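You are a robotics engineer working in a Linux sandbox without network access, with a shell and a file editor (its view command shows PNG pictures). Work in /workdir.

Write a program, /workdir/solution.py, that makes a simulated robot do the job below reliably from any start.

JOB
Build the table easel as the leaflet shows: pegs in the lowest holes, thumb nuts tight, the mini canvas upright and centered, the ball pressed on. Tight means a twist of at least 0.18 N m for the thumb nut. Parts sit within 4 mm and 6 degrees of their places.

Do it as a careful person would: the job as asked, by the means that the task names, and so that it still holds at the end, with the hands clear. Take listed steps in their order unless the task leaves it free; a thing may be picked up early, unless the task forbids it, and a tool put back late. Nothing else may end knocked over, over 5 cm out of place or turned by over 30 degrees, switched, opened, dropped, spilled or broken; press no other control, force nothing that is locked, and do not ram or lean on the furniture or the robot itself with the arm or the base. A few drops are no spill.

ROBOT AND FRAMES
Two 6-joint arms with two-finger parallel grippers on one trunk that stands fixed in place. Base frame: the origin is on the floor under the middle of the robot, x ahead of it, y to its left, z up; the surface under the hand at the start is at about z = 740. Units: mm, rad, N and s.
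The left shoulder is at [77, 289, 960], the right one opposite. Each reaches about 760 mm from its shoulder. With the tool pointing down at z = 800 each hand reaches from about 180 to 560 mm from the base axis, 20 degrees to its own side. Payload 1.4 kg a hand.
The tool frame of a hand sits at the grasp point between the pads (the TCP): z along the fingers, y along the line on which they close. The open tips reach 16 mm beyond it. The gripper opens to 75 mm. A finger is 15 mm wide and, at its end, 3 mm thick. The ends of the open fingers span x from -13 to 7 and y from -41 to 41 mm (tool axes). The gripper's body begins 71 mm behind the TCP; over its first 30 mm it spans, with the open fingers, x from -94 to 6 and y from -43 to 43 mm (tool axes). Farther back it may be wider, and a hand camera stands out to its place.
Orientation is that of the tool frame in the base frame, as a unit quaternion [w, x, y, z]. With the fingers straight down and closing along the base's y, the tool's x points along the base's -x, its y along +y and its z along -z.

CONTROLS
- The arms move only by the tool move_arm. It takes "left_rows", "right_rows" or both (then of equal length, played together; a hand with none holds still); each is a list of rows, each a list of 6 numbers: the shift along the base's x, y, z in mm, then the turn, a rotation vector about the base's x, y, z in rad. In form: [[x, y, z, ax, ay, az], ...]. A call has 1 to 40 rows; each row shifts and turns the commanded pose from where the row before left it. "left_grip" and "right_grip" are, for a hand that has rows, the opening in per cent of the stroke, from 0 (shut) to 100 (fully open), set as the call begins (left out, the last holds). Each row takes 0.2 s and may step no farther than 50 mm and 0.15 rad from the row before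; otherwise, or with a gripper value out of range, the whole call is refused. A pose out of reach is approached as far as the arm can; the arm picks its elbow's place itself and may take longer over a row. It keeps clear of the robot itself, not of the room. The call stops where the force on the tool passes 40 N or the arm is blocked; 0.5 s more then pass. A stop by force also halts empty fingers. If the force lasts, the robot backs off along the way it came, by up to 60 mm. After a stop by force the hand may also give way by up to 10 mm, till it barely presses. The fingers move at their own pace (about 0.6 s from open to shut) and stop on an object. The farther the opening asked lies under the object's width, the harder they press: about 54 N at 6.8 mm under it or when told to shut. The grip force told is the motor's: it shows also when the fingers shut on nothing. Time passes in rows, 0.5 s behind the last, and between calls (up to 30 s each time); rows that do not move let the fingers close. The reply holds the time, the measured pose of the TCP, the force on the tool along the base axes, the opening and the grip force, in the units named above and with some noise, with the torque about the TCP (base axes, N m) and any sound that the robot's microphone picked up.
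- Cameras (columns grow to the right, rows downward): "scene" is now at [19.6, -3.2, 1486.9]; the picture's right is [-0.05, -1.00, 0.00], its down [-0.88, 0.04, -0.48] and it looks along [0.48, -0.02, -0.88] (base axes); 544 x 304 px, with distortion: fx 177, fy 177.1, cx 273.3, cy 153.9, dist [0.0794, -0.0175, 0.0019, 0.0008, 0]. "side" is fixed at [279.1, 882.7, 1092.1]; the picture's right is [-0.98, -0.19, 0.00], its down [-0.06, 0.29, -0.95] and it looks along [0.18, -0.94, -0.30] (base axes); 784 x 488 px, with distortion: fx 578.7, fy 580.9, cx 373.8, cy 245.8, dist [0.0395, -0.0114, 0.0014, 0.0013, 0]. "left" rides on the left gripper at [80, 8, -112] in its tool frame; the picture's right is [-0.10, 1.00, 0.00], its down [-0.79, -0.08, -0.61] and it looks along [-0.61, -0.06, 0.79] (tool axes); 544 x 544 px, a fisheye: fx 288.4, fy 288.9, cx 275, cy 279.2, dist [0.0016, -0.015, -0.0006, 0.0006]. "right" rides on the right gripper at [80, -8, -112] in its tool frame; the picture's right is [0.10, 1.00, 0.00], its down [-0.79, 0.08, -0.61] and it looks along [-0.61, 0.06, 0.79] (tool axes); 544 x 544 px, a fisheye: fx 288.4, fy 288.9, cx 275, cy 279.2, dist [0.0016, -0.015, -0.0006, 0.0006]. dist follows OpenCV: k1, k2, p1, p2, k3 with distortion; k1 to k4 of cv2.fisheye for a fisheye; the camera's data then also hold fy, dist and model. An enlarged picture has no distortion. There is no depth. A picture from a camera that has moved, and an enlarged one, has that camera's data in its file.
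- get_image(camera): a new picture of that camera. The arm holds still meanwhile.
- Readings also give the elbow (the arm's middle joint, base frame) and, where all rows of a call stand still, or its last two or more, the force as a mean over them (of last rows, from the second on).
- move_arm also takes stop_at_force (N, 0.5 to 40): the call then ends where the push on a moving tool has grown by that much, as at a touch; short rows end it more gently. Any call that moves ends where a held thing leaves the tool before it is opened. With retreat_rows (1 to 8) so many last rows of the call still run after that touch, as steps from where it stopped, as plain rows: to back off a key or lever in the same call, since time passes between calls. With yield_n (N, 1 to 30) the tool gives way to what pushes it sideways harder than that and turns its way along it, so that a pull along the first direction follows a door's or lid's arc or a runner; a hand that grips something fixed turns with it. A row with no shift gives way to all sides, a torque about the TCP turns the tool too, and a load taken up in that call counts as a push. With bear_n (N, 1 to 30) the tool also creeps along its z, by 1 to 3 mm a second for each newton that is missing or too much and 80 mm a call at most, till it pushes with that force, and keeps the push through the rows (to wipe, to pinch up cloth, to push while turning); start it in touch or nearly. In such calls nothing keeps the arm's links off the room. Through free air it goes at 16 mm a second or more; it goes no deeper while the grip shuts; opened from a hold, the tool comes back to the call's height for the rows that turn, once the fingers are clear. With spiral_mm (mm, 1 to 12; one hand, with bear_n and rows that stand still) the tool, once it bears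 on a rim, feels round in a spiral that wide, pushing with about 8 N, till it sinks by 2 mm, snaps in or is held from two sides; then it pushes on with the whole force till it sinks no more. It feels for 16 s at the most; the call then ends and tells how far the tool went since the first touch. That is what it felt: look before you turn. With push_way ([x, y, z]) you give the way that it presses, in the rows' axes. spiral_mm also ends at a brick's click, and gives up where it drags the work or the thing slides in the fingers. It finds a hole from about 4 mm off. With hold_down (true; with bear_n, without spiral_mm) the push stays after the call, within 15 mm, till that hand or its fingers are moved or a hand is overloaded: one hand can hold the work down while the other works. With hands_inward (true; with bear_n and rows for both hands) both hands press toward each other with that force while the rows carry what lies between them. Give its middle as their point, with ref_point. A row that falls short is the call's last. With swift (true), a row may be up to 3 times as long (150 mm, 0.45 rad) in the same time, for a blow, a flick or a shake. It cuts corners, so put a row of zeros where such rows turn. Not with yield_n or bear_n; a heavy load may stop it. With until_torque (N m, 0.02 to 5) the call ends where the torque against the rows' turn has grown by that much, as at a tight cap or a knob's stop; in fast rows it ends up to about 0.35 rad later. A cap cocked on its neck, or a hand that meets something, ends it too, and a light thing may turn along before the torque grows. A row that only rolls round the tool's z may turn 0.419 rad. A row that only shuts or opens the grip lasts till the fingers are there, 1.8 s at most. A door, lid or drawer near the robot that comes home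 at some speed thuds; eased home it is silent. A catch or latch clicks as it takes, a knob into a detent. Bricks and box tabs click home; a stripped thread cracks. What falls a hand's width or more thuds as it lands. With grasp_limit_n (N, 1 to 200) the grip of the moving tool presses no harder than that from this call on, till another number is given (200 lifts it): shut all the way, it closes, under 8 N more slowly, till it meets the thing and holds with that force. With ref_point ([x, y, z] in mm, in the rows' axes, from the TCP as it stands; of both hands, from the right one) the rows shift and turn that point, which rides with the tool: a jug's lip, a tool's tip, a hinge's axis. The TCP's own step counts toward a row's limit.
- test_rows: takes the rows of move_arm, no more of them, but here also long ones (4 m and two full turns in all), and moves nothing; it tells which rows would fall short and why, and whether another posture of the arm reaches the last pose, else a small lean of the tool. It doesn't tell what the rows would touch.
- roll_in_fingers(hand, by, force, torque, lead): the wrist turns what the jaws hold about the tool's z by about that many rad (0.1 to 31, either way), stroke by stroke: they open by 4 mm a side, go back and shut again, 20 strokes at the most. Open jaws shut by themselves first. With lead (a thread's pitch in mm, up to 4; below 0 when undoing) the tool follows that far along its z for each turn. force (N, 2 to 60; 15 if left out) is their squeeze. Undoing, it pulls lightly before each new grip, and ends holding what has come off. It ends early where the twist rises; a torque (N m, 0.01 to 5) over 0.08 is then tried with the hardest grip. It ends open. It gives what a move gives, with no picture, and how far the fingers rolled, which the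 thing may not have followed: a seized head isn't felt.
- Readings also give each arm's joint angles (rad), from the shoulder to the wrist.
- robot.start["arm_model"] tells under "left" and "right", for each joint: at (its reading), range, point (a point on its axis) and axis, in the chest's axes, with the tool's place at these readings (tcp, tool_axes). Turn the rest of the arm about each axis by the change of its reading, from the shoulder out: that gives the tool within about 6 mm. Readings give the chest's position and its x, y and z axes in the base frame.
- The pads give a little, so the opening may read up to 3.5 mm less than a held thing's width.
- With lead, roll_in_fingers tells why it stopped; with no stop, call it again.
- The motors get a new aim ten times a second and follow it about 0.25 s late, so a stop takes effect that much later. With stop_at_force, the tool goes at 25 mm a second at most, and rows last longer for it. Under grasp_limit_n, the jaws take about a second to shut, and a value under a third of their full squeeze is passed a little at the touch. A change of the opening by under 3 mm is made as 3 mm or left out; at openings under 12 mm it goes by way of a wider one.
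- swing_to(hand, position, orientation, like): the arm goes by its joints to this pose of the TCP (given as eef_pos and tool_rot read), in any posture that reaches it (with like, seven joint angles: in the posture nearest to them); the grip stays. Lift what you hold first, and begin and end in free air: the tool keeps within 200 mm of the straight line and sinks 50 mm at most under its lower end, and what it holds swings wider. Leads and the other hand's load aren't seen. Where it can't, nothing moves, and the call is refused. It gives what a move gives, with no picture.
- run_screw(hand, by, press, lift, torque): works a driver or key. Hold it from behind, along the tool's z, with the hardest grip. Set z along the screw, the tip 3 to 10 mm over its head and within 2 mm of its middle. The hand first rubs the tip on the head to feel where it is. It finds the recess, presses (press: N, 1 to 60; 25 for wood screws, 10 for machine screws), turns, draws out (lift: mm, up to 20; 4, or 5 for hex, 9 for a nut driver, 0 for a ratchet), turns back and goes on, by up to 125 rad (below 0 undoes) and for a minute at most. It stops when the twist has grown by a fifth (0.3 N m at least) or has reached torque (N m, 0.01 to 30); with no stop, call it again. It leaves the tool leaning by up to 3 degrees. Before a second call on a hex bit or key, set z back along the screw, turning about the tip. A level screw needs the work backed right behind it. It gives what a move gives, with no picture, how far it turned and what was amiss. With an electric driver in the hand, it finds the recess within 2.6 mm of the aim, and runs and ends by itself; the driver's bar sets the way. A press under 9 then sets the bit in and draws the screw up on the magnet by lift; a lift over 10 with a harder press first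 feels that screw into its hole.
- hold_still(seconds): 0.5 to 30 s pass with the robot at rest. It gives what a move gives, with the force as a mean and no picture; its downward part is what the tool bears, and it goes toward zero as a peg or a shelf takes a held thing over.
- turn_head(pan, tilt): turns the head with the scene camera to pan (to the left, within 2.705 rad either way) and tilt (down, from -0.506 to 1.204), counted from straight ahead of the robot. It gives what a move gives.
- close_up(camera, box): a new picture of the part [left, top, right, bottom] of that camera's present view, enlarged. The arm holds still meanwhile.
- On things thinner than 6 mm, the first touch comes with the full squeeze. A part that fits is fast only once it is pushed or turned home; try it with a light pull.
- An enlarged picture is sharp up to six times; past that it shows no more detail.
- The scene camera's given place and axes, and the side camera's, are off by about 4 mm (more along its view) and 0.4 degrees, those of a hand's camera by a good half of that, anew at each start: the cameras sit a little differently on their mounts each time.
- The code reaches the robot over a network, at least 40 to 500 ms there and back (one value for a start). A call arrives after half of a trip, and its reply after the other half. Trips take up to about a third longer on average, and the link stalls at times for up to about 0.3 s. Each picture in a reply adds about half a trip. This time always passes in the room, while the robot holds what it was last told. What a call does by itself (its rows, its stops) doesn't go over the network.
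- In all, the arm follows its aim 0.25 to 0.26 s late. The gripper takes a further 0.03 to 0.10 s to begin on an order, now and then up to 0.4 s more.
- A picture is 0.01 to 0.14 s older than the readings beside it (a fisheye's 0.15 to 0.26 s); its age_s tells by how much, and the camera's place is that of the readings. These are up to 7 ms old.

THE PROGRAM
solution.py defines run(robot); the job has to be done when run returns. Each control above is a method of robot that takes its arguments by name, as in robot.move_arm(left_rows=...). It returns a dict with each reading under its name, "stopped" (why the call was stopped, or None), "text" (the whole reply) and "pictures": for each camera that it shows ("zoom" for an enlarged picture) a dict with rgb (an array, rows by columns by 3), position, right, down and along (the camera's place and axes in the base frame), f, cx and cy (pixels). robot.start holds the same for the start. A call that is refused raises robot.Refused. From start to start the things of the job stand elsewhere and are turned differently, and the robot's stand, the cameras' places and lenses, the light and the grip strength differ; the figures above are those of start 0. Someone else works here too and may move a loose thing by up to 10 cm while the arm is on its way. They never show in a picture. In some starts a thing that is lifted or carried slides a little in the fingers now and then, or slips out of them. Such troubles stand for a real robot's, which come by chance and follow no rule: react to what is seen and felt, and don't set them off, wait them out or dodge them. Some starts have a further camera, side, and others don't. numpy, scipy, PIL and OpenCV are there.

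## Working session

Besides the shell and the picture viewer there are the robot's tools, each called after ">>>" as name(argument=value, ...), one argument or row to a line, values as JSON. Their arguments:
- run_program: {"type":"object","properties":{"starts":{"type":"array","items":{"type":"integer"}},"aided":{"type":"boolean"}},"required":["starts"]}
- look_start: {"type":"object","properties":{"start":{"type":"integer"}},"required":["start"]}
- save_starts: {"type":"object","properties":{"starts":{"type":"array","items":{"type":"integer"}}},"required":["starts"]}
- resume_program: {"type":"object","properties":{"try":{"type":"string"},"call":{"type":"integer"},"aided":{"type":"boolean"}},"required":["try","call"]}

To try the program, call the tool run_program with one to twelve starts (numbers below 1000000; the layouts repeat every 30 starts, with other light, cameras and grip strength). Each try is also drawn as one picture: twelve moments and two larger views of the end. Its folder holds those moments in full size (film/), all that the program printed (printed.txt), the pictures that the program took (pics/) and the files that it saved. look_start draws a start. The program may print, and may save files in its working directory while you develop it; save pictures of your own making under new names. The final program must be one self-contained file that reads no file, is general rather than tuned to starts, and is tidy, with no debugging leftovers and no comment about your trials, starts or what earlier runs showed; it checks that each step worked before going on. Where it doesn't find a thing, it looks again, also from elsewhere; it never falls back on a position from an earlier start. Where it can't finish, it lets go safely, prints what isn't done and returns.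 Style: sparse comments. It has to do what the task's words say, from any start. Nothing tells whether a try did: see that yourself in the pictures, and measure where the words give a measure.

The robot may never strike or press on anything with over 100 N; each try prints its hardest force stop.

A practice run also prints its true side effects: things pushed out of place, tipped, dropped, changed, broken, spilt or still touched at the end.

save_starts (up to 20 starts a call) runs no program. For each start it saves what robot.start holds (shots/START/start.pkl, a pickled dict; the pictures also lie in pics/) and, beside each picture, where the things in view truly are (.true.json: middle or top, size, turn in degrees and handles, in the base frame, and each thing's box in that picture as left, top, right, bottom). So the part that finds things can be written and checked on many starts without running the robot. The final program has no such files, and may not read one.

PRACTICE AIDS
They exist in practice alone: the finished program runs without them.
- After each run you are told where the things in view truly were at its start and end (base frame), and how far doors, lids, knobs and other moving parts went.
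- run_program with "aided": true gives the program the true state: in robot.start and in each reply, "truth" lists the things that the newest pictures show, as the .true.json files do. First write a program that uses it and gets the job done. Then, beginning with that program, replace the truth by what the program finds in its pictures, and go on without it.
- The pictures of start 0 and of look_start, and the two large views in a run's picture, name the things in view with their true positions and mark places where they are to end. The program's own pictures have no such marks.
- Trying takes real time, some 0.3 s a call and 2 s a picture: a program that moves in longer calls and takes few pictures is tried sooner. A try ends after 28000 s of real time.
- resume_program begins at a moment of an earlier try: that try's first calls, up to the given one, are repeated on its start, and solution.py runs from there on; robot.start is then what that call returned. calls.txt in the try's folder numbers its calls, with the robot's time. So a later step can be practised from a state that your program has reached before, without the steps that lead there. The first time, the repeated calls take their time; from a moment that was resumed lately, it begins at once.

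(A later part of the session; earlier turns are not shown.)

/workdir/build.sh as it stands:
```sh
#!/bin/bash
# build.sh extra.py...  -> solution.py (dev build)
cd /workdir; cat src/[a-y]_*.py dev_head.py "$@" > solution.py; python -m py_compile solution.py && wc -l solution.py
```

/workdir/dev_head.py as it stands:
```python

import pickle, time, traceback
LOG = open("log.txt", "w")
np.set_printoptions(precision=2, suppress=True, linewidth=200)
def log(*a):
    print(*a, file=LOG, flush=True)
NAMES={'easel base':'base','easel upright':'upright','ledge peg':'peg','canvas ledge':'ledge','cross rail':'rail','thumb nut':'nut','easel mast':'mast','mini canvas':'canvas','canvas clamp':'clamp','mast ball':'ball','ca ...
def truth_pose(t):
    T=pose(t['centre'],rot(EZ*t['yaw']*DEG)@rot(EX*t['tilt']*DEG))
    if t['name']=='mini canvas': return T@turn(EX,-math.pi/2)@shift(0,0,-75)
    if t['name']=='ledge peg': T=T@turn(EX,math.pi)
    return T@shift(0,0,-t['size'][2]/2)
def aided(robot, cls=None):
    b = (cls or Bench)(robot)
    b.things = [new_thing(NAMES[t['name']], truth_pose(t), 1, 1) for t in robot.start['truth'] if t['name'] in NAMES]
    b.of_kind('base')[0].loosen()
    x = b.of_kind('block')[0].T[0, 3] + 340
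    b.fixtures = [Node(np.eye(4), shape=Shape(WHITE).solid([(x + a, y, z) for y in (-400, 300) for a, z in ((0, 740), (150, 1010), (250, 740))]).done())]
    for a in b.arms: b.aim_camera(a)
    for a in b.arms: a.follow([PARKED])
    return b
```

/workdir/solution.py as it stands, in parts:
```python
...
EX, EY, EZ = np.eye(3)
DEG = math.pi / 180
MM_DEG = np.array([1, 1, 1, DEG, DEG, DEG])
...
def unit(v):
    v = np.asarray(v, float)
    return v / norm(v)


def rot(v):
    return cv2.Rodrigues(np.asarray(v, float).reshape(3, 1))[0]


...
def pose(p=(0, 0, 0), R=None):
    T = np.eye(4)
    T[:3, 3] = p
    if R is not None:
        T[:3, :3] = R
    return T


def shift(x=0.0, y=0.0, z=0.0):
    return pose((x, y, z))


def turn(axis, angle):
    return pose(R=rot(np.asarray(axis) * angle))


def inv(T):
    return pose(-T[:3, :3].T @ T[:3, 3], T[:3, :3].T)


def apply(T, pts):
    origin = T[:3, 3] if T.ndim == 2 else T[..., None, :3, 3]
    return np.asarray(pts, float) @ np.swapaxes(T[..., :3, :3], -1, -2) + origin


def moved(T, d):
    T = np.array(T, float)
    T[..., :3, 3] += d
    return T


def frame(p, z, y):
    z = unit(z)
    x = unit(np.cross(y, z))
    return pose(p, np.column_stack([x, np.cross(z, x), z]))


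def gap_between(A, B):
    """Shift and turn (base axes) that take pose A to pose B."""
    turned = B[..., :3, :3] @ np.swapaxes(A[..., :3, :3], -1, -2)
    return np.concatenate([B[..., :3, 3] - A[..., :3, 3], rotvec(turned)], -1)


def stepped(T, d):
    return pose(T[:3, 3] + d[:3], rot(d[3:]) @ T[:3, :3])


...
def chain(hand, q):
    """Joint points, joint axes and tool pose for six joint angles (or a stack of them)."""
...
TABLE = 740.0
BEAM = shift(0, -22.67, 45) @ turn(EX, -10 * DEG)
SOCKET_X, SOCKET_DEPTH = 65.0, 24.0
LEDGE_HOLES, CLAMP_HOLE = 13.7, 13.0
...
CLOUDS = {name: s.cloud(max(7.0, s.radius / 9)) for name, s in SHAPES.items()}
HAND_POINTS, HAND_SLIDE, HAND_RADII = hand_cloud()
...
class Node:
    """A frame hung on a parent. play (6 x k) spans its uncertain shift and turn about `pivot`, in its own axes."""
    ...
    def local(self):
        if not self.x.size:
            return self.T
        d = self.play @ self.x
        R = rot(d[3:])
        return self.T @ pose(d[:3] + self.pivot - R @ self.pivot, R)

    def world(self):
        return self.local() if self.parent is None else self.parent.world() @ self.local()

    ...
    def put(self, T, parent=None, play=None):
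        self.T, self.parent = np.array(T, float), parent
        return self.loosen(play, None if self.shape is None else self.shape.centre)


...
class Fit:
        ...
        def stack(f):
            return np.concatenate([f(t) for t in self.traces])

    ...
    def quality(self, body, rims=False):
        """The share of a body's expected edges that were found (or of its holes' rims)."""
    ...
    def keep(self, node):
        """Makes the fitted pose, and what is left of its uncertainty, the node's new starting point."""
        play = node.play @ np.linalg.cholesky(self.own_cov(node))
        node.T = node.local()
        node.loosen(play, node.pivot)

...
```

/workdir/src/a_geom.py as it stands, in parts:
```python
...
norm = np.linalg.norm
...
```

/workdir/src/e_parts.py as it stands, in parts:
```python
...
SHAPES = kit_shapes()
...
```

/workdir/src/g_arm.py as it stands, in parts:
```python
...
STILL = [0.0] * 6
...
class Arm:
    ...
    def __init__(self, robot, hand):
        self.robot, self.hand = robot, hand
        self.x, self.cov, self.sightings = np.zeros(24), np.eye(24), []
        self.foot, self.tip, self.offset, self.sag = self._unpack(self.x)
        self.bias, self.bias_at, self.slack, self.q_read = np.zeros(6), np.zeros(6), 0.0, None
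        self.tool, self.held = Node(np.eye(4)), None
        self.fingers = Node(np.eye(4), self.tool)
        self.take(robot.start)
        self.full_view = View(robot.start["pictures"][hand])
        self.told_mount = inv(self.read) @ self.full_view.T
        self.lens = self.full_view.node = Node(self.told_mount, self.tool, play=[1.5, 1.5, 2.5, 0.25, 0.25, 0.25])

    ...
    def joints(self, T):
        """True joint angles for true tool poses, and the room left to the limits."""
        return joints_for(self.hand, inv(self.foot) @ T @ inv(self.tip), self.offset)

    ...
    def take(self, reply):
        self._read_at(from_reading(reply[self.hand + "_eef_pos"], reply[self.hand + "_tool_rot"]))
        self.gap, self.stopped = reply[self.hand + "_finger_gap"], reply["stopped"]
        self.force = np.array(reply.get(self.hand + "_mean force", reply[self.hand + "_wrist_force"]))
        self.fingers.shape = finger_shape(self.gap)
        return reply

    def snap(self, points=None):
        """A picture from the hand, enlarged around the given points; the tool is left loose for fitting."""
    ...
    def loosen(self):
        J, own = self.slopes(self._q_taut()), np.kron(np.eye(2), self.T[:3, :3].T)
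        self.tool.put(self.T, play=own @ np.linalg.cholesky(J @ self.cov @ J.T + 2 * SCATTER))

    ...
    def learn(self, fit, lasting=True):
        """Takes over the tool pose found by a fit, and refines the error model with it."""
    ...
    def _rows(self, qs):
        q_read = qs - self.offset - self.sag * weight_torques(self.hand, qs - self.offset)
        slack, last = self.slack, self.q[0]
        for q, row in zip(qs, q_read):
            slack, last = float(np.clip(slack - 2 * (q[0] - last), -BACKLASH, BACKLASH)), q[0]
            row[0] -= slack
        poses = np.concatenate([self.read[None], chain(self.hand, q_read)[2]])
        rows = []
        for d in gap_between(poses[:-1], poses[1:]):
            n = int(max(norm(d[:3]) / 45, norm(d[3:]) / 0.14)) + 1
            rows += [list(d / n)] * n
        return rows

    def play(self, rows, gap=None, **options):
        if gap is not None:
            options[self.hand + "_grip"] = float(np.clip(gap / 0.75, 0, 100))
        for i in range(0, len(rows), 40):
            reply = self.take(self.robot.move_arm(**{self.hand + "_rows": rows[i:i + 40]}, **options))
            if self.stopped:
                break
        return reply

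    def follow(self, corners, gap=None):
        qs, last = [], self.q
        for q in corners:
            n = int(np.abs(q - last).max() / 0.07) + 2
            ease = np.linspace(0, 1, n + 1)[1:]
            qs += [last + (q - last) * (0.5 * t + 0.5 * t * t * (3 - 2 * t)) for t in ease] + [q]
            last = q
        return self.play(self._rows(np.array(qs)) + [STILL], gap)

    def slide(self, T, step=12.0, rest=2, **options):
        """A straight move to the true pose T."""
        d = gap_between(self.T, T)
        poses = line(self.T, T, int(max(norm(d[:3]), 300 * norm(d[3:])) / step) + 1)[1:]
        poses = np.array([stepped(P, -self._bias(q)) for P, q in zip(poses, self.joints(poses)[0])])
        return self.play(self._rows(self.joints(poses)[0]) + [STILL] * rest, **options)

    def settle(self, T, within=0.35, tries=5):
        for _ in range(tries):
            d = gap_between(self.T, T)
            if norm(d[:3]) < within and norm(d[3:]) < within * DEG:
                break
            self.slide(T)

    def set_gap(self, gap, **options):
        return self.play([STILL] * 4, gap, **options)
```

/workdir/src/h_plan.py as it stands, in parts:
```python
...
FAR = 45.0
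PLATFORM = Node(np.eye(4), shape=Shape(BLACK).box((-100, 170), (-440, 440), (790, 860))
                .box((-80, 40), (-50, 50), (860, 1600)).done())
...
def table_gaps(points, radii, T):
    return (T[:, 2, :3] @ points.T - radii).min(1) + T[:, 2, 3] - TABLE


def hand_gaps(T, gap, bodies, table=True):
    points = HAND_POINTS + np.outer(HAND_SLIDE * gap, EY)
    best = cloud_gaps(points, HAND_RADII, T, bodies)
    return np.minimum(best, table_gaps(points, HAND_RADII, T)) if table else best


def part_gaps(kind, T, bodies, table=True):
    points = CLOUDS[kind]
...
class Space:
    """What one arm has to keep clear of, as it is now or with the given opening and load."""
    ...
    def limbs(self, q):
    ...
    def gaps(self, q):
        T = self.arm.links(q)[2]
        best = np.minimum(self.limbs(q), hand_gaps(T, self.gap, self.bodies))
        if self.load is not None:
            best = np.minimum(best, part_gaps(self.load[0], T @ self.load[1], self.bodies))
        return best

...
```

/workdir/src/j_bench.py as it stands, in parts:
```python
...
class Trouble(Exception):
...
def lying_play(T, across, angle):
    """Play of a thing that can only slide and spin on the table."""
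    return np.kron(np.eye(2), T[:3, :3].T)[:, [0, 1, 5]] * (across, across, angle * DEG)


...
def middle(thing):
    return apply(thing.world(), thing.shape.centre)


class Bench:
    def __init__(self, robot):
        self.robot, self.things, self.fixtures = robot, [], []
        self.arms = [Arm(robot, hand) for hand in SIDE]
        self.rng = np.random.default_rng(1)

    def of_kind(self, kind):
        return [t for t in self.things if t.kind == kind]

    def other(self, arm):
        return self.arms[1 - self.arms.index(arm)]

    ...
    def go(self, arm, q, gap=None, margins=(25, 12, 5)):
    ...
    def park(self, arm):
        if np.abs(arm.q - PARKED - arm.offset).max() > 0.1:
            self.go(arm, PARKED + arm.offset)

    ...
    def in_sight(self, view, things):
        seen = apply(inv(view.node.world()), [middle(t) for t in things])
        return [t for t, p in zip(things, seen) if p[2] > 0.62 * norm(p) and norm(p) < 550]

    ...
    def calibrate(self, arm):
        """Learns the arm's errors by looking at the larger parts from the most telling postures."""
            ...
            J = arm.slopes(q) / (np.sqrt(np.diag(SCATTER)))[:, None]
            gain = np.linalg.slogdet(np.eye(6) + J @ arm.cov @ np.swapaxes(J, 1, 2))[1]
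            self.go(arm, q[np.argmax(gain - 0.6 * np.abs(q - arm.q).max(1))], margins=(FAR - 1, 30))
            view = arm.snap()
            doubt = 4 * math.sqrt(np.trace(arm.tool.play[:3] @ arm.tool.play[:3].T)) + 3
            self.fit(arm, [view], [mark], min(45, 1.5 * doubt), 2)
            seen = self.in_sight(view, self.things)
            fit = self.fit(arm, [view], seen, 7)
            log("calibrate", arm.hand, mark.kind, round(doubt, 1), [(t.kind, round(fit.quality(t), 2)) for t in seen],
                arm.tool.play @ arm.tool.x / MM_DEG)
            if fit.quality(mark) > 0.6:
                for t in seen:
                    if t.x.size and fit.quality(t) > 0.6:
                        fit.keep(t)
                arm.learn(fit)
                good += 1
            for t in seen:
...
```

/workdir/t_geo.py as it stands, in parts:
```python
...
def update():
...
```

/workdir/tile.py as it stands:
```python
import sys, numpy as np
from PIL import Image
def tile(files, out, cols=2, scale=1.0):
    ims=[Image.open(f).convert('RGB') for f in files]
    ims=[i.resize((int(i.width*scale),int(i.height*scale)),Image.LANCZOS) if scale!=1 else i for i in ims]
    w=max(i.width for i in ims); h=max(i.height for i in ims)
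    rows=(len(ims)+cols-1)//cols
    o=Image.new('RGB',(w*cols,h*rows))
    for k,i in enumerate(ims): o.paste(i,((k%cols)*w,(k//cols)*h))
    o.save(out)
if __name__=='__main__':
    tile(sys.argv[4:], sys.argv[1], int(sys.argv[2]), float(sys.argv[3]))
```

```bash
cd /workdir
python - <<'E'
s=open('src/g_arm.py').read()
s=s.replace('''        self.take(robot.start)
''','''        self.take(robot.start)
        self.aim, self.aim_votes = self.read, 5
''')
s=s.replace("poses = np.concatenate([self.read[None], chain(self.hand, q_read)[2]])","poses = np.concatenate([self.aim[None], chain(self.hand, q_read)[2]])")
a=s.index("    def play("); b=s.index("    def follow(")
s=s[:a]+'''    def play(self, rows, gap=None, touching=False, **options):
        """Runs rows and keeps track of the commanded pose, which a stop leaves unknown."""
        if gap is not None:
            options[self.hand + "_grip"] = float(np.clip(gap / 0.75, 0, 100))
        for i in range(0, len(rows), 40):
            reply = self.take(self.robot.move_arm(**{self.hand + "_rows": rows[i:i + 40]}, **options))
            if self.stopped or "bear_n" in options:
                self.lose_aim()
                return reply
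            for row in rows[i:i + 40]:
                self.aim = stepped(self.aim, np.array(row))
        if not touching and np.any(rows):
            self.aim_votes = min(self.aim_votes + 1, 12)
            self.aim = stepped(self.aim, gap_between(self.aim, self.read) / self.aim_votes)
        return reply

    def lose_aim(self):
        self.aim, self.aim_votes = self.read, 0

'''+s[b:]
a=s.index("    def settle("); b=s.index("    def set_gap(")
s=s[:a]+s[b:]
open('src/g_arm.py','w').write(s)

s=open('src/h_plan.py').read()
s=s.replace('''    return np.minimum(best, table_gaps(points, HAND_RADII, T)) if table else best


def part_gaps''','''    return np.minimum(best, table_gaps(points, HAND_RADII - tip_grace * (points[:, 2] > -12), T))


def part_gaps''').replace("def hand_gaps(T, gap, bodies, table=True):","def hand_gaps(T, gap, bodies, tip_grace=0.0):")
open('src/h_plan.py','w').write(s)
E
cat > src/i_grips.py <<'E'


# ---------------------------------------------------------------- where parts are held and where they go

PAD = 8.0
ALL_ROUND = [rot(EZ * a) @ EY for a in np.arange(12) * math.pi / 12]

# Pad point, closing direction, width and dislike, all in the part's own axes.
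GRIPS = {
    "base": [(apply(BEAM, (x, 0, -9)), BEAM[:3, 1], 34, abs(x) / 30) for x in (-35, 0, 35)]
    + [((k * 94, 15, 13), EX, 22, 4) for k in (-1, 1)] + [((0, 68.5, 12), EY, 22, 4)],
    "upright": [((0, 0, z), y, 16, (z - 72) / 60) for z in (72, 95, 125) for y in (EX, EY)],
    "peg": [((0, 0, z), y, 14, 0) for z in (3, 6.5) for y in ALL_ROUND[::2]] + [((0, 0, 19), EZ, 38, 3)],
    "ledge": [((x, 0, 12), EY, 56, abs(x) / 40) for x in (-90, -44, 0, 44, 90)]
    + [((x, 15, 10), EZ, 20, 2) for x in (-40, 0, 40)],
    "rail": [((x, 0, 8), y, w, abs(x) / 30) for x in (-55, -25, 0, 25, 55) for y, w in ((EY, 29), (EZ, 16))],
    "nut": [((0, 0, 11), y, 26, 0) for y in ALL_ROUND] + [((0, 0, 7), EZ, 14, 2)],
    "mast": [((0, 0, z), y, w, abs(z - 128) / 60) for z in (128, 185, 210) for y, w in ((EX, 22), (EY, 12))],
    "canvas": [((x, 0, 133), EY, 18, abs(x) / 35) for x in (-80, -55, -33, 0, 33, 55, 80)],
    "clamp": [((0, y, 18), EX, 50, 0.2) for y in (-16, 0, 16)] + [((0, 0, 18), EY, 58, 1), ((0, -12, 17), EZ, 20, 2)],
    "ball": [((0, 0, 11), y, 26, 0) for y in ALL_ROUND],
}


def grips_for(thing, rough):
    """Tool poses in the part's axes as the fingers come in and once they are shut, with widths and dislikes."""
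    T = thing.world()
    down, found = -T[2, :3], []
    skews = [(0, 0)]
    if rough:
        skews += [(k * a, 0) for k in (-1, 1) for a in (12, 24, 32, 40)[:4 if thing.kind == "canvas" else 2]]
        skews += [(0, k * 22) for k in (-1, 1) if thing.kind != "canvas"]
    for point, y, width, dislike in GRIPS[thing.kind]:
        if abs(down @ y) > 0.3:
            continue
        z = unit(down - (down @ y) * np.asarray(y))
        for pitch in np.arange(-8, 9) * 7.5 * DEG:
            for k in (-1, 1):
                shut = frame(point, rot(np.asarray(y) * pitch) @ z, k * np.asarray(y))
                for lean, twist in skews:
                    skew = pose(R=rot(np.cross(y, z) * lean * DEG) @ rot(z * twist * DEG))
                    coming = shift(*point) @ skew @ inv(shift(*point)) @ shut
                    found.append((coming, shut, width, dislike + abs(pitch) + (abs(lean) + abs(twist)) / 5))
    if not found:
        raise Trouble(f"the {thing.kind} lies so that it can't be taken")
    coming, shut, width, dislike = (np.array(v) for v in zip(*found))
    tips = [(x, y, PAD) for x in (-6, 6) for y in (-1, 1)] * np.c_[np.ones(len(width)), width / 2 + 6,
                                                                   np.ones(len(width))][:, None]
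    lowest = apply(T @ coming, tips)[..., 2].min(1) - TABLE
    back = np.maximum(0, 2 - lowest) / np.maximum(-(T @ coming)[:, 2, 2], 0.1)
    for G in (coming, shut):
        G[:, :3, 3] -= G[:, :3, 2] * (PAD + back[:, None])
    ok = back < 9
    return coming[ok], shut[ok], width[ok], (dislike + back / 4)[ok]


class Seat:
    """A part's place on the easel: its equivalent poses in the beam's axes, and the straight way in."""

    def __init__(self, kind, T, turns, travel, out=EZ):
        self.kind, self.travel, self.out = kind, travel, out
        self.poses = np.array([T @ turn(EZ, 2 * math.pi * i / turns) for i in range(turns)])


HOLE_Z, SHOULDER_Z, STUD_Z = (z - SOCKET_DEPTH for z in (42, 148.4, 176))
LEDGE_Z, RAIL_TOP = HOLE_Z + 7, SHOULDER_Z + 16
SEATS = ([Seat("upright", shift(k * SOCKET_X, 0, -SOCKET_DEPTH), 2, SOCKET_DEPTH) for k in (-1, 1)]
         + [Seat("peg", shift(k * SOCKET_X, -21.2, HOLE_Z) @ turn(EX, -math.pi / 2), 36, 24.8, -EY) for k in (-1, 1)]
         + [Seat("ledge", shift(0, -LEDGE_HOLES, LEDGE_Z), 1, STUD_Z - LEDGE_Z),
            Seat("rail", shift(0, 0, SHOULDER_Z), 2, STUD_Z - SHOULDER_Z)]
         + [Seat("nut", shift(k * SOCKET_X, 0, RAIL_TOP), 24, STUD_Z - RAIL_TOP) for k in (-1, 1)]
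         + [Seat("mast", shift(0, 0, -SOCKET_DEPTH), 2, RAIL_TOP + SOCKET_DEPTH),
            Seat("canvas", shift(0, -24.5, LEDGE_Z + 12), 1, 10),
            Seat("clamp", shift(0, -CLAMP_HOLE, LEDGE_Z + 155), 1, 256 - SOCKET_DEPTH - LEDGE_Z - 162),
            Seat("ball", shift(0, 0, 247.5 - SOCKET_DEPTH), 24, 8.5)])
E
cat > src/k_handle.py <<'E'


# ---------------------------------------------------------------- taking and putting down

NEVER = 1e3
HOVER = 50.0


def strain(value, ample, least):
    """A cost that grows as a margin shrinks from ample to least."""
    return np.where(value < least, NEVER, 4 * (np.maximum(0, ample - value) / (ample - least)) ** 2)


class Plan:
    def __init__(self, cost, arm, coming, shut, width, goal):
        self.cost, self.arm, self.coming, self.shut, self.width, self.goal = cost, arm, coming, shut, width, goal
        self.gap = min(75.0, width + 15)


class Handler(Bench):
    def reach_cost(self, arm, T):
        """The cost of runs of tool poses (last axis but two) for the arm's joints."""
        q, room = arm.joints(T)
        jump = np.abs(np.diff(q, axis=-2)).max((-1, -2)) > 0.9
        return strain(room.min(-1), 0.25, 0.03) + NEVER * jump

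    def room_cost(self, arm, T, gaps, bodies):
        """The cost of runs of tool poses for what they pass close to."""
        cost = np.zeros(len(T))
        for gap in np.unique(gaps):
            runs = T[gaps == gap]
            flat = runs.reshape(-1, 4, 4)
            clear = np.minimum(hand_gaps(flat, gap, bodies + [PLATFORM], 5),
                               Space(arm, None, bodies, gap).limbs(arm.joints(flat)[0]) + 4)
            cost[gaps == gap] = strain(clear.reshape(len(runs), -1).min(1), 7, 1)
        return cost

    def approach(self, T):
        """Tool poses on the way down to grips T."""
        away = -0.6 * T[..., :3, 2] + 0.4 * EZ
        return np.stack([moved(T, away * s) for s in (0, 20, HOVER)], -3)

    def pick_costs(self, arm, thing, T, coming, width, cost, most=120):
        runs = self.approach(T @ coming)
        cost = cost + self.reach_cost(arm, runs)
        order = np.argsort(cost)
        best, rest = order[:most][cost[order[:most]] < NEVER], order[most:]
        cost[rest] = NEVER
        stand_in = Node(T, shape=thing.shape)
        bodies = [t for t in self.things if t is not thing] + self.fixtures
        cost[best] += self.room_cost(arm, runs[best], np.minimum(75, width[best] + 15), bodies)
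        own = hand_gaps(runs[best, 0], 75, [stand_in], NEVER) if thing.kind != "base" else np.full(len(best), FAR)
        cost[best] += strain(own, 4, 0)
        return cost

    def spots(self, thing, count=500):
        """Free places on the table, with the part lying as it does now."""
        T, rng = thing.world(), self.rng
        T = moved(T, -middle(thing) * (1, 1, 0))
        spots = np.array([shift(rng.uniform(self.edge + 30, 560), rng.uniform(-380, 450)) @ turn(EZ, rng.uniform(0, 7))
                          @ T for _ in range(count)])
        spots = spots[apply(spots, CLOUDS[thing.kind][::4])[..., 0].min(1) > self.edge + 12]
        bodies = [t for t in self.things if t is not thing] + self.fixtures + self.reserved
        clear = part_gaps(thing.kind, spots, bodies, table=False)
        return spots[clear > 14], strain(clear[clear > 14], FAR, 14) / 2

    def look_at(self, arm, thing, reach):
        view = arm.snap(apply(thing.world(), thing.shape.centre + (thing.shape.radius + reach + 8) * OCTAHEDRON))
        seen = [thing] + [t for t in self.in_sight(view, self.things) if t is not thing and t.parent is None]
        self.fit(arm, [view], [thing], reach, 2)
        fit = self.fit(arm, [view], seen[:1], 4, 2)
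        log("look", thing.kind, round(fit.quality(thing), 2), thing.play @ thing.x / MM_DEG, arm.tool.play @ arm.tool.x / MM_DEG)
        if fit.quality(thing) < 0.55:
            thing.x[:] = 0
            return False
        fit.keep(thing)
        arm.learn(fit)
        return True

    def check_hold(self, arm, reach=6):
        thing = arm.held
        view = arm.snap(apply(arm.T, (10, 0, 10) + min(thing.shape.radius + 18, 110) * OCTAHEDRON))
        arm.tool.loosen()
        fit = self.fit(arm, [view], [thing], reach)
        log("hold", thing.kind, round(fit.quality(thing), 2), thing.play @ thing.x / MM_DEG, arm.gap)
        if fit.quality(thing) < 0.45:
            thing.x[:] = 0
            return False
        fit.keep(thing)
        return True

    def hold(self, arm, thing, shut, slip=2.0):
        """Hangs the part on the tool; the pads leave it little play across themselves."""
        spread = (slip, 0.4, slip, 1.2, 1.5 * slip, 1.2) * MM_DEG
        thing.put(inv(shut), arm.tool).loosen(np.kron(np.eye(2), shut[:3, :3]) * spread, apply(shut, (0, 0, PAD)))
        arm.held = thing

    def pick(self, thing, plan):
        arm = plan.arm
        self.park(self.other(arm))
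        self.go(arm, arm.joints(self.approach(thing.world() @ plan.coming)[-1])[0], plan.gap)
        for i, reach in ((1, 12), (0, 5)):
            T = thing.world()
            thing.put(T, play=lying_play(T, reach / 3, reach / 2))
            if not self.look_at(arm, thing, reach):
                raise Trouble(f"the {thing.kind} isn't where it was")
            arm.slide(self.approach(thing.world() @ plan.coming)[i], **({} if i else dict(stop_at_force=14)))
        log("at grip", gap_between(thing.world() @ plan.coming, arm.T) / MM_DEG, arm.stopped, arm.force)
        r = arm.set_gap(0)
        log("shut", arm.gap, plan.width, r[arm.hand + "_gripper_force"], arm.force)
        self.hold(arm, thing, plan.shut)
        arm.slide(moved(arm.T, 22 * EZ), 8)
        if abs(arm.gap + 1 - plan.width) > 3.5 or not self.check_hold(arm):
            raise Trouble(f"the {thing.kind} isn't in the fingers")

    def withdraw(self, arm, ways=()):
        """Backs the hand out in a straight line, as far as it takes to have room."""
        space, steps, best = self.space(arm), np.arange(0, 161, 8.0), (-NEVER, None)
        for way in (*ways, -arm.T[:3, 2], EZ, unit(EZ - arm.T[:3, 2])):
            run = np.array([moved(arm.T, way * s) for s in steps])
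            q, room = arm.joints(run)
            clear = space.gaps(q)
            fine = np.cumprod((room > 0.02) & (clear > min(2, clear[0] - 1))).astype(bool)
            merit = np.where(fine, np.minimum(clear, 22) - steps / 40 + np.minimum(steps, 32) / 8, -NEVER)
            best = max(best, (merit.max(), run[merit.argmax()]), key=lambda b: b[0])
        if best[1] is not None:
            arm.slide(best[1], 8)

    def let_go(self, arm, parent=None):
        thing, T = arm.held, arm.held.world()
        arm.set_gap(min(75, arm.gap + 13))
        arm.held = None
        return thing.put(T if parent is None else inv(parent.world()) @ T, parent)

    def put_down(self, arm, T):
        thing = arm.held
        self.go(arm, arm.joints(moved(T, 25 * EZ) @ inv(thing.local()))[0])
        arm.slide(moved(T, 5 * EZ) @ inv(thing.local()), rest=0)
        arm.slide(moved(T, -0.5 * EZ) @ inv(thing.local()), 3, stop_at_force=10, touching=True)
        log("put", arm.stopped, arm.force, gap_between(T, thing.world()) / MM_DEG)
        self.let_go(arm).put(T, play=lying_play(T, 3, 3))
        self.withdraw(arm)

    def transfer_plan(self, thing, spots, spot_costs, rough=True):
        """The best grip that takes a part from where it lies to one of the spots."""
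        coming, shut, width, dislike = grips_for(thing, rough)
        bodies, plans = [t for t in self.things if t is not thing] + self.fixtures, []
        for arm in self.arms:
            runs = self.approach(spots[:, None] @ shut)
            there = self.reach_cost(arm, runs) + spot_costs[:, None]
            here = self.pick_costs(arm, thing, thing.world(), coming, width, dislike + there.min(0)) - there.min(0)
            total = here + there
            s, g = np.unravel_index(np.argsort(total, axis=None)[:150], total.shape)
            s, g = s[total[s, g] < NEVER / 2], g[total[s, g] < NEVER / 2]
            cost = total[s, g] + self.room_cost(arm, runs[s, g], np.minimum(75, width[g] + 13), bodies)
            plans += [Plan(c, arm, coming[j], shut[j], width[j], spots[i]) for c, i, j in zip(cost, s, g) if c < NEVER]
        return min(plans, key=lambda p: p.cost, default=None)

    def seat_costs(self, arm, seat, thing, shut, width, beam):
        """For each grip, the cost of the best of the seat's poses, and that pose."""
        way = np.array([moved(seat.poses, seat.out * s) for s in np.linspace(0, seat.travel + 8, 4)]).swapaxes(0, 1)
        runs = beam @ way[None] @ shut[:, None, None]
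        cost = self.reach_cost(arm, runs)
        g, p = np.nonzero(cost < NEVER)
        bodies = [t for t in self.things if t is not thing] + self.fixtures
        cost[g, p] += self.room_cost(arm, runs[g, p], np.minimum(75, width[g] + 10), bodies)
        return cost.min(1), seat.poses[cost.argmin(1)]
E
sed -i 's/^STILL = .*/STILL = [0.0] * 6\nOCTAHEDRON = np.vstack([np.eye(3), -np.eye(3)])/' src/g_arm.py
sed -i 's/        self.robot, self.things, self.fixtures = robot, \[\], \[\]/        self.robot, self.things, self.fixtures, self.reserved, self.edge = robot, [], [], [], None/' src/j_bench.py
sed -i "s/    b.fixtures = /    b.edge = x - 340 - 95\n    b.fixtures = /; s/(cls or Bench)/(cls or Handler)/" dev_head.py
sed -i 's/round(fit.quality(t), 2)) for t in seen/round(float(fit.quality(t)), 2)) for t in seen/' src/j_bench.py
cat > x3.py <<'E'
def run(robot):
    b = aided(robot)
    for a in b.arms: b.calibrate(a); b.park(a)
    base = b.of_kind('base')[0]
    spots = np.array([shift(x, y, TABLE) @ turn(EZ, a * DEG) for x in (380, 400, 420, 440) for y in (0, 40, 80, 120, 160) for a in (45, 60, 75) if x > b.edge + 130])
    clear = part_gaps('base', spots, [t for t in b.things if t is not base], False)
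    log(clear)
    t = time.process_time(); plan = b.transfer_plan(base, spots, strain(clear, FAR, 4)); log('plan', time.process_time() - t, vars(plan))
    b.pick(base, plan); b.put_down(plan.arm, plan.goal); b.look_at(plan.arm, base, 8)
    b.park(plan.arm)
    a = b.arms[0]; seat = SEATS[0]; up = b.of_kind('upright')[0]
    coming, shut, width, dislike = grips_for(up, False)
    cost, goals = b.seat_costs(a, seat, up, shut, width, base.world() @ BEAM)
    cost = b.pick_costs(a, up, up.world(), coming, width, cost + dislike + NEVER * (shut[:, 2, 0] > 0) + 3 * shut[:, 2, 2]); i = cost.argmin(); log(np.sort(cost)[:8], shut[i])
    b.pick(up, Plan(0, a, coming[i], shut[i], width[i], None))
    def target(h): return base.world() @ BEAM @ moved(goals[i], EZ * h) @ inv(up.local())
    def rel(): return gap_between(goals[i], inv(base.world() @ BEAM) @ up.world()) / MM_DEG
    def look():
        v = a.snap(); T = base.world(); base.put(T, play=lying_play(T, 2, .6)); b.hold(a, up, inv(up.local()), 1)
        f = b.fit(a, [v], [base, up], 5); f.keep(base); f.keep(up); a.learn(f, False); log('   seen', f.quality(base), f.quality(up), rel(), inv(up.local())[:3, 3])
    b.go(a, a.joints(target(24 + 25))[0]); look(); a.slide(target(24 + 6)); look(); a.slide(target(24 + 4)); look()
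    for h in (20, 14, 8, 4, 0, -4, -8, -12):
        r = a.slide(target(h), 3, stop_at_force=15, touching=True); log('in', h, rel(), a.stopped, a.force, r['text'][-200:] if 'sound' in r['text'] else ''); look()
        if a.stopped: break
    log(r['text'])
    r = a.play([STILL] * 5, bear_n=25, push_way=list(-(base.world() @ BEAM)[:3, 2])); log(r['text'], rel()); look()
    b.let_go(a, base); b.withdraw(a)
    log([t for t in robot.get_image(camera='scene')['truth'] if t['name'] in ('easel upright', 'easel base')])
E
./build.sh x3.py
```

```text
1348 solution.py
```

>>> run_program(
  starts=[0],
  aided=true,
)

```text
start 0: the program ran to its end; ended at 261 s after 93 calls; force stops 0; side effects: none; picture: runs/011_start0/film.png
truly, at the start (base frame, mm): easel base middle [558.0, 5.0, 764.0], turned 171.0 degrees; easel upright middle [430.0, 271.0, 748.0], turned 2.0 degrees; ledge peg middle [523.0, -274.0, 747.0], turned -21.0 degrees; easel upright middle [465.0, 286.0, 748.0], turned 0.0 degrees; ledge peg middle [379.0, -59.0, 747.0], turned 47.0 degrees; canvas ledge middle [422.0, -468.0, 750.0], turned 13.0 degrees; cross rail middle [606.0, -391.0, 748.0], turned -120.0 degrees; easel mast middle [350.0, 283.0, 746.0], turned 9.0 degrees; mini canvas middle [553.0, 322.0, 821.0], turned -78.0 degrees; canvas clamp middle [585.0, -148.0, 753.0], turned -62.0 degrees; thumb nut middle [455.0, -226.0, 747.0], turned 110.0 degrees; thumb nut middle [311.0, -239.0, 747.0], turned -123.0 degrees; mast ball middle [330.0, 52.0, 751.0], turned 50.0 degrees; peg holder middle [360.0, -350.0, 755.0], turned -90.0 degrees; canvas holder middle [553.0, 322.0, 755.0], turned -78.0 degrees
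truly, at the end (base frame, mm): easel base middle [416.0, 56.0, 764.0], turned 51.0 degrees; easel upright middle [422.0, -34.0, 785.0], turned 47.0 degrees; ledge peg middle [523.0, -274.0, 747.0], turned -21.0 degrees; easel upright middle [465.0, 286.0, 748.0], turned 0.0 degrees; ledge peg middle [379.0, -59.0, 747.0], turned 47.0 degrees; canvas ledge middle [422.0, -468.0, 750.0], turned 13.0 degrees; cross rail middle [606.0, -391.0, 748.0], turned -120.0 degrees; easel mast middle [350.0, 283.0, 746.0], turned 9.0 degrees; mini canvas middle [553.0, 322.0, 821.0], turned -78.0 degrees; canvas clamp middle [585.0, -148.0, 753.0], turned -62.0 degrees; thumb nut middle [455.0, -226.0, 747.0], turned 110.0 degrees; thumb nut middle [311.0, -239.0, 747.0], turned -123.0 degrees; mast ball middle [309.0, 71.0, 751.0], turned 42.0 degrees; peg holder middle [360.0, -350.0, 755.0], turned -90.0 degrees; canvas holder middle [553.0, 322.0, 755.0], turned -78.0 degrees
```

```bash
cd /workdir && grep -v ^calib runs/011_start0/log.txt | cut -c1-600
```

```text
[ -2.95  -3.78  -6.34  -5.94  -4.54  -5.94  -0.5   -4.47  -5.94  -5.9   -5.7   -5.7   -5.5   -5.7   -5.5    2.05  -0.77   1.63  -4.31  -3.52  -0.26  -8.68  -4.94  -7.19  -4.6   -7.93  -6.29  -5.5
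  -5.5   -5.7   -3.91  -1.89  -1.48  -4.43   6.25   0.55  -4.26  -6.74   1.4   -4.12  -6.3   -9.28  -5.5   -7.73 -10.54]
plan 0.3944530970000004 {'cost': np.float64(4.09792233141838), 'arm': <<run_path>.Arm object at 0x7f37263fa900>, 'coming': array([[  0.87,  -0.  ,  -0.5 ,   4.  ],
       [ -0.09,  -0.98,  -0.15, -23.03],
       [ -0.49,   0.17,  -0.85,  42.96],
       [  0.  ,   0.  ,   0.  ,   1.  ]]), 'shut': array([[  0.87,  -0.  ,  -0.5 ,   4.  ],
       [ -0.09,  -0.98,  -0.15, -23.03],
       [ -0.49,   0.17,  -0.85,  42.96],
       [  0.  ,   0.  ,   0.  ,   1.  ]]), 'width': np.int64(34), 'goal': array([[  0.5 ,  -0.87,   0.  , 440.  ],
       [  0.87,   0.5 ,   0.  ,  40.  ],
       [  0.  ,   0.  ,   1.  , 740.  ],
       [  0.  ,   0.  ,   0.  ,   1.  ]]), 'gap': np.int64(49)}
look base 0.97 [-0.6  -0.07  0.    0.    0.    0.07] [-0.25  0.09 -0.44 -0.04 -0.    0.02]
look base 0.96 [-0.19 -0.53  0.    0.    0.    0.04] [ 0.11 -0.19  0.06  0.03  0.   -0.01]
at grip [-1.35  1.09  0.93  0.28  0.16 -0.05] None [-4.49  2.88  0.48]
shut 33.8 34 54.4 [-0.48  0.24  1.9 ]
hold base 0.91 [-0.39  0.12  0.36 -0.23  0.67  0.04] 33.8
put None [-0.79  2.47  2.27] [-0.32  1.58  1.57  0.15  0.43 -0.04]
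look base 0.96 [ 2.56  1.4   0.    0.    0.   -0.13] [-0.07  0.09  0.37  0.15 -0.17 -0.11]
[   1.98    2.52    2.73    2.95    4.84 1000.05 1000.16 1000.33] [[  0.     1.     0.     0.  ]
 [  0.38   0.    -0.92  11.08]
 [ -0.92   0.    -0.38 129.59]
 [  0.     0.     0.     1.  ]]
look upright 0.95 [-0.65 -0.    1.06  0.   -0.13 -0.  ] [-0.68 -0.19  2.1  -0.05 -0.02 -0.02]
look upright 0.95 [ 0.1   0.   -0.75 -0.    0.18  0.  ] [-0.27 -0.02  0.03 -0.02  0.14 -0.01]
at grip [-1.04 -2.03 -0.04 -0.34 -0.14 -0.07] None [-0.41 -0.64  1.2 ]
shut 15.0 16 53.8 [ 0.64 -1.2   1.1 ]
hold upright 0.97 [ 0.24  0.1  -0.93  0.26 -0.51 -0.37] 15.0
   seen 0.8473104748525326 0.8747291548740952 [ 1.   -0.01 47.63  0.33 -0.19 -0.33] [ -0.27  11.   130.54]
   seen 0.9185760061057427 0.8606235649596573 [ 0.59  1.31 29.84  0.11 -0.25  0.02] [ -0.31  10.98 130.55]
   seen 0.9122997624427338 0.8592752779687085 [ 0.77  1.52 27.31  0.17 -0.19 -0.25] [ -0.32  10.99 130.53]
in 20 [ 0.33 -3.67 23.64 -0.78 -0.04  0.11] None [-2.45  2.51  3.16] 
   seen 0.9178433390960228 0.8570290303051894 [ 1.99 -4.44 24.49 -0.88 -0.16  0.46] [ -0.32  10.95 130.56]
in 14 [-0.66 -9.6  23.52 -2.19  0.43  0.41] None [-1.63  1.08  4.63] 
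   seen 0.9149250344108065 0.8685091273682412 [  0.94 -12.46  24.46  -3.43   0.24   0.38] [ -0.34  10.46 130.88]
in 8 [ -0.68 -16.89  24.06  -3.65   0.4    0.43] None [-2.85  2.01  4.99] 
   seen 0.8812681612436226 0.8623386661100673 [  0.04 -15.45  24.58  -2.82   0.2    0.55] [ -0.35  10.68 130.64]
in 4 [ -1.85 -20.88  23.84  -4.69   0.65   0.81] None [-5.07  4.74  9.32] 
   seen 0.8698473390937457 0.8737044051198866 [ -0.67 -19.73  24.65  -4.08   0.55   1.04] [ -0.35  10.66 130.5 ]
in 0 [ -1.21 -23.49  24.27  -5.42   0.87   1.2 ] None [-3.92  3.01  8.93] 
   seen 0.8458435449566817 0.8601541696084306 [ -1.05 -22.74  24.75  -4.81   0.64   1.34] [ -0.35  11.02 130.4 ]
in -4 [ -2.55 -13.24   7.3   -3.06   0.49   0.1 ] None [ 1.24 -1.03  2.3 ] 
   seen 0.9122300603793011 0.8628360211752192 [  1.99 -25.68   4.48  -3.3   -0.09   3.  ] [ -0.35  10.91 130.43]
in -8 [ -1.99 -14.74   6.09  -3.17   0.47   0.64] None [ 1.56 -1.37 -0.37] 
   seen 0.8974177799434002 0.8629254372307328 [  2.57 -25.59   4.46  -3.03  -0.14   3.49] [ -0.35  11.13 130.41]
in -12 [ -1.25 -17.01   4.54  -3.67   0.43   0.59] None [ 2.42 -2.26  0.14] 
   seen 0.9049072090196085 0.853233357805404 [  2.91 -25.58   3.79  -3.54  -0.17   2.97] [ -0.35  11.3  130.39]
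time: 255.5
left_eef_pos: [392.8, -2.5, 885.3]
left_tool_rot: [0.614, 0.195, 0.735, -0.209]
left_wrist_force: [1.9, -2.8, 0.5]
left_mean force: [2.42, -2.26, 0.14]
left_wrist_torque: [-0.19, -0.29, 0.04]
left_finger_gap: 15.0
left_gripper_force: 53.5
left_joint angles: [0.808, 0.419, 0.0, 2.581, -1.267, 1.791, 0.105]
left_elbow: [148.0, 208.1, 1200.9]
right_eef_pos: [270.5, -477.3, 1058.6]
right_tool_rot: [0.117, 0.341, 0.932, -0.039]
right_wrist_force: [-0.4, 0.7, -0.6]
right_mean force: [0.03, -0.39, -0.13]
right_wrist_torque: [0.01, -0.03, -0.04]
right_finger_gap: 75.0
right_gripper_force: 0.0
right_joint angles: [-0.703, -0.003, 0.0, 1.497, 1.398, 1.564, 0.0]
right_elbow: [74.9, -312.0, 1224.0]
left joints allow a turn about the tool's z of: [2.094, -1.745]
chest position: [0.2, 0.1, 960.0]
chest axes: [[1.0, 0.0, 0.0], [0.0, 1.0, 0.0], [0.0, 0.0, 1.0]]
head pan, tilt: [-0.049, 1.07]
time: 257.4
left_eef_pos: [396.4, -6.8, 857.1]
left_tool_rot: [0.615, 0.196, 0.734, -0.211]
left_wrist_force: [-1.0, 2.3, 6.3]
left_mean force: [-0.33, 0.21, 4.28]
left_wrist_torque: [0.06, 0.03, 0.0]
left_finger_gap: 15.0
left_gripper_force: 53.6
left_joint angles: [0.806, 0.572, 0.0, 2.555, -1.398, 1.784, 0.105]
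left_elbow: [173.1, 182.1, 1182.0]
right_eef_pos: [270.5, -477.3, 1058.6]
right_tool_rot: [0.117, 0.341, 0.932, -0.039]
right_wrist_force: [0.0, -0.3, 1.0]
right_mean force: [-0.1, 0.34, -0.13]
right_wrist_torque: [0.0, 0.01, 0.01]
right_finger_gap: 75.0
right_gripper_force: 0.1
right_joint angles: [-0.703, -0.003, 0.0, 1.497, 1.398, 1.564, 0.0]
right_elbow: [74.9, -312.0, 1224.0]
left joints allow a turn about the tool's z of: [1.571, -1.222]
chest position: [0.1, 0.1, 960.0]
chest axes: [[1.0, 0.0, 0.0001], [0.0, 1.0, 0.0], [-0.0001, 0.0, 1.0]]
head pan, tilt: [-0.049, 1.07] [ -0.3  -26.09 -25.45  -3.75   0.11   2.34]
   seen 0.8733331926284159 0.8220106864113119 [  1.88 -30.33 -25.53  -3.3   -0.33   3.72] [ -0.37  11.37 130.22]
[{'name': 'easel base', 'centre': [416.0, 56.0, 764.0], 'size': [210.0, 175.0, 48.0], 'yaw': 51.0, 'tilt': 0, 'foot_top_z': [740.0, 788.0]}, {'name': 'easel upright', 'centre': [422.0, -34.0, 785.0], 'size': [16.0, 16.0, 176.0], 'yaw': 47.0, 'tilt': 63, 'foot_top_z': [739.0, 832.0]}, {'name': 'easel upright', 'centre': [465.0, 286.0, 748.0], 'size': [16.0, 16.0, 176.0], 'yaw': 0.0, 'tilt': 90, 'foot_top_z': [740.0, 756.0]}]
```

```bash
cd /workdir && ls runs/011_start0/pics | grep png | tail -16 | tr '\n' ' '; python tile.py tmp/a.png 3 0.9 $(ls runs/011_start0/pics/*_left.png | tail -12 | head -6)
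```

```text
080_zoom.png 082_zoom.png 086_zoom.png 090_left.png 092_left.png 094_left.png 096_left.png 098_left.png 101_left.png 103_left.png 105_left.png 107_left.png 110_left.png 112_left.png 114_left.png 117_scene.png 
```

View /workdir/tmp/a.png

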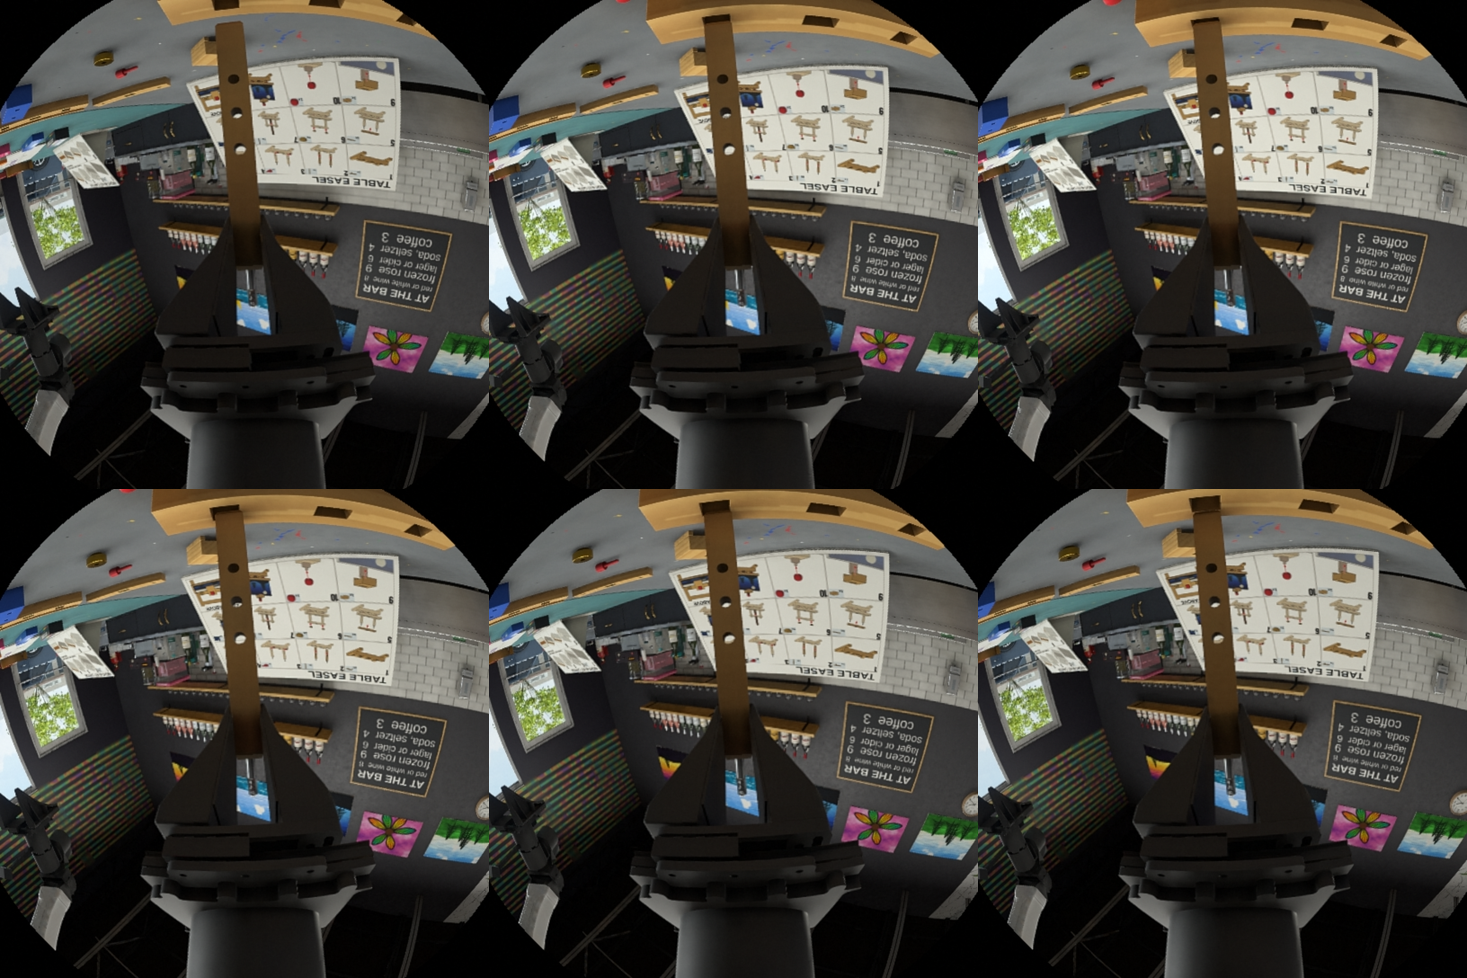

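```bash
cd /workdir && cat >> dev_head.py <<'E'

class Spy:
    def __init__(self, robot, calls=0):
        self.__dict__.update(r=robot, calls=calls, start=robot.start, Refused=robot.Refused, last=None)
    def __getattr__(self, name):
        f = getattr(self.r, name)
        def call(**kw):
            self.calls += 1
            r = f(**kw); self.last = r
            extra = [l for l in r['text'].split('\n') if not l.startswith(('time', 'left_', 'right_', 'chest', 'head', 'left j', 'right j', 'picture', 'truth')) and l.strip()]
            if extra and name not in ('get_image', 'close_up'): log('   #', self.calls, name, *extra)
            return r
        return call
class _P(pickle.Pickler):
    def persistent_id(self, o):
        if isinstance(o, Spy): return ('robot',)
        if isinstance(o, type) and globals().get(o.__name__) is o and o.__module__ == __name__: return ('class', o.__name__)
        if isinstance(o, Shape):
            for k, s in SHAPES.items():
                if s is o: return ('shape', k)
        if isinstance(o, Seat): return ('seat', SEATS.index(o))
def save(tag, b, **more):
    with open(f'state_{tag}.pkl', 'wb') as f: _P(f).dump((b, b.robot.calls, more))
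    log('SAVED', tag, 'call', b.robot.calls)
def load(robot, path):
    spy = Spy(robot)
    class U(pickle.Unpickler):
        def persistent_load(self, p):
            return spy if p[0] == 'robot' else globals()[p[1]] if p[0] == 'class' else SHAPES[p[1]] if p[0] == 'shape' else SEATS[p[1]]
    b, spy.calls, more = U(open('/workdir/runs/' + path, 'rb')).load()
    return b, more
def truth(b, *kinds):
    return [(NAMES[t['name']], t['centre'], t['yaw'], t['tilt']) for t in b.robot.get_image(camera='scene')['truth'] if NAMES.get(t['name']) in kinds]
E
sed -i 's/b = (cls or Handler)(robot)/b = (cls or Handler)(Spy(robot))/' dev_head.py
python - <<'E'
s=open('x3.py').read()
a=s.index("    def target(h)")
head=s[:a]+"    save('a', b, up=up, goal=goals[i])\n    go_on(b, up, goals[i])\n"
head=head.replace("spots = np.array([shift(x, y, TABLE) @ turn(EZ, a * DEG) for x in (380, 400, 420, 440) for y in (0, 40, 80, 120, 160) for a in (45, 60, 75) if x > b.edge + 130])","spots = np.array([shift(440, 40, TABLE) @ turn(EZ, 60 * DEG)])").replace("    log(clear)\n","").replace("vars(plan)","plan.cost")
tail='''
def go_on(b, up, goal):
    a = b.arms[0]; base = b.of_kind('base')[0]
    def target(h): return base.world() @ BEAM @ moved(goal, EZ * h) @ inv(up.local())
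    def rel(): return gap_between(goal, inv(base.world() @ BEAM) @ up.world()) / MM_DEG
    def look():
        v = a.snap(); T = base.world(); base.put(T, play=lying_play(T, 1, .3)); b.hold(a, up, inv(up.local()), .5)
        f = b.fit(a, [v], [base, up], 4); s = np.sqrt(np.diag(f.spread(rel))); f.keep(base); f.keep(up); a.learn(f, False); log('   seen', round(f.quality(base), 2), round(f.quality(up), 2), rel(), s)
    b.go(a, a.joints(target(24 + 25))[0]); look()
    for i in range(8):
        a.slide(target(24 + 2.5)); log('read', rel()); look()
        if norm(rel()[:2]) < .5: break
    save('b', b, up=up, goal=goal)
    for h in (23, 20, 16, 10, 4, 0, -3, -6):
        r = a.slide(target(h), 2, touching=True); log('in', h, rel(), a.stopped, a.force); look()
        if rel()[2] - h > 5: break
    r = a.play([STILL] * 5, bear_n=10, spiral_mm=3, push_way=list(-(base.world() @ BEAM)[:3, 2])); log('spiral', rel(), a.force); look()
    r = a.play([STILL] * 5, bear_n=25, push_way=list(-(base.world() @ BEAM)[:3, 2])); log('bear', rel(), a.force); look()
    b.let_go(a, base); b.withdraw(a)
    log(truth(b, 'base', 'upright'))
'''
open('x4.py','w').write(head+tail)
E
./build.sh x4.py
```

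```text
1389 solution.py
```

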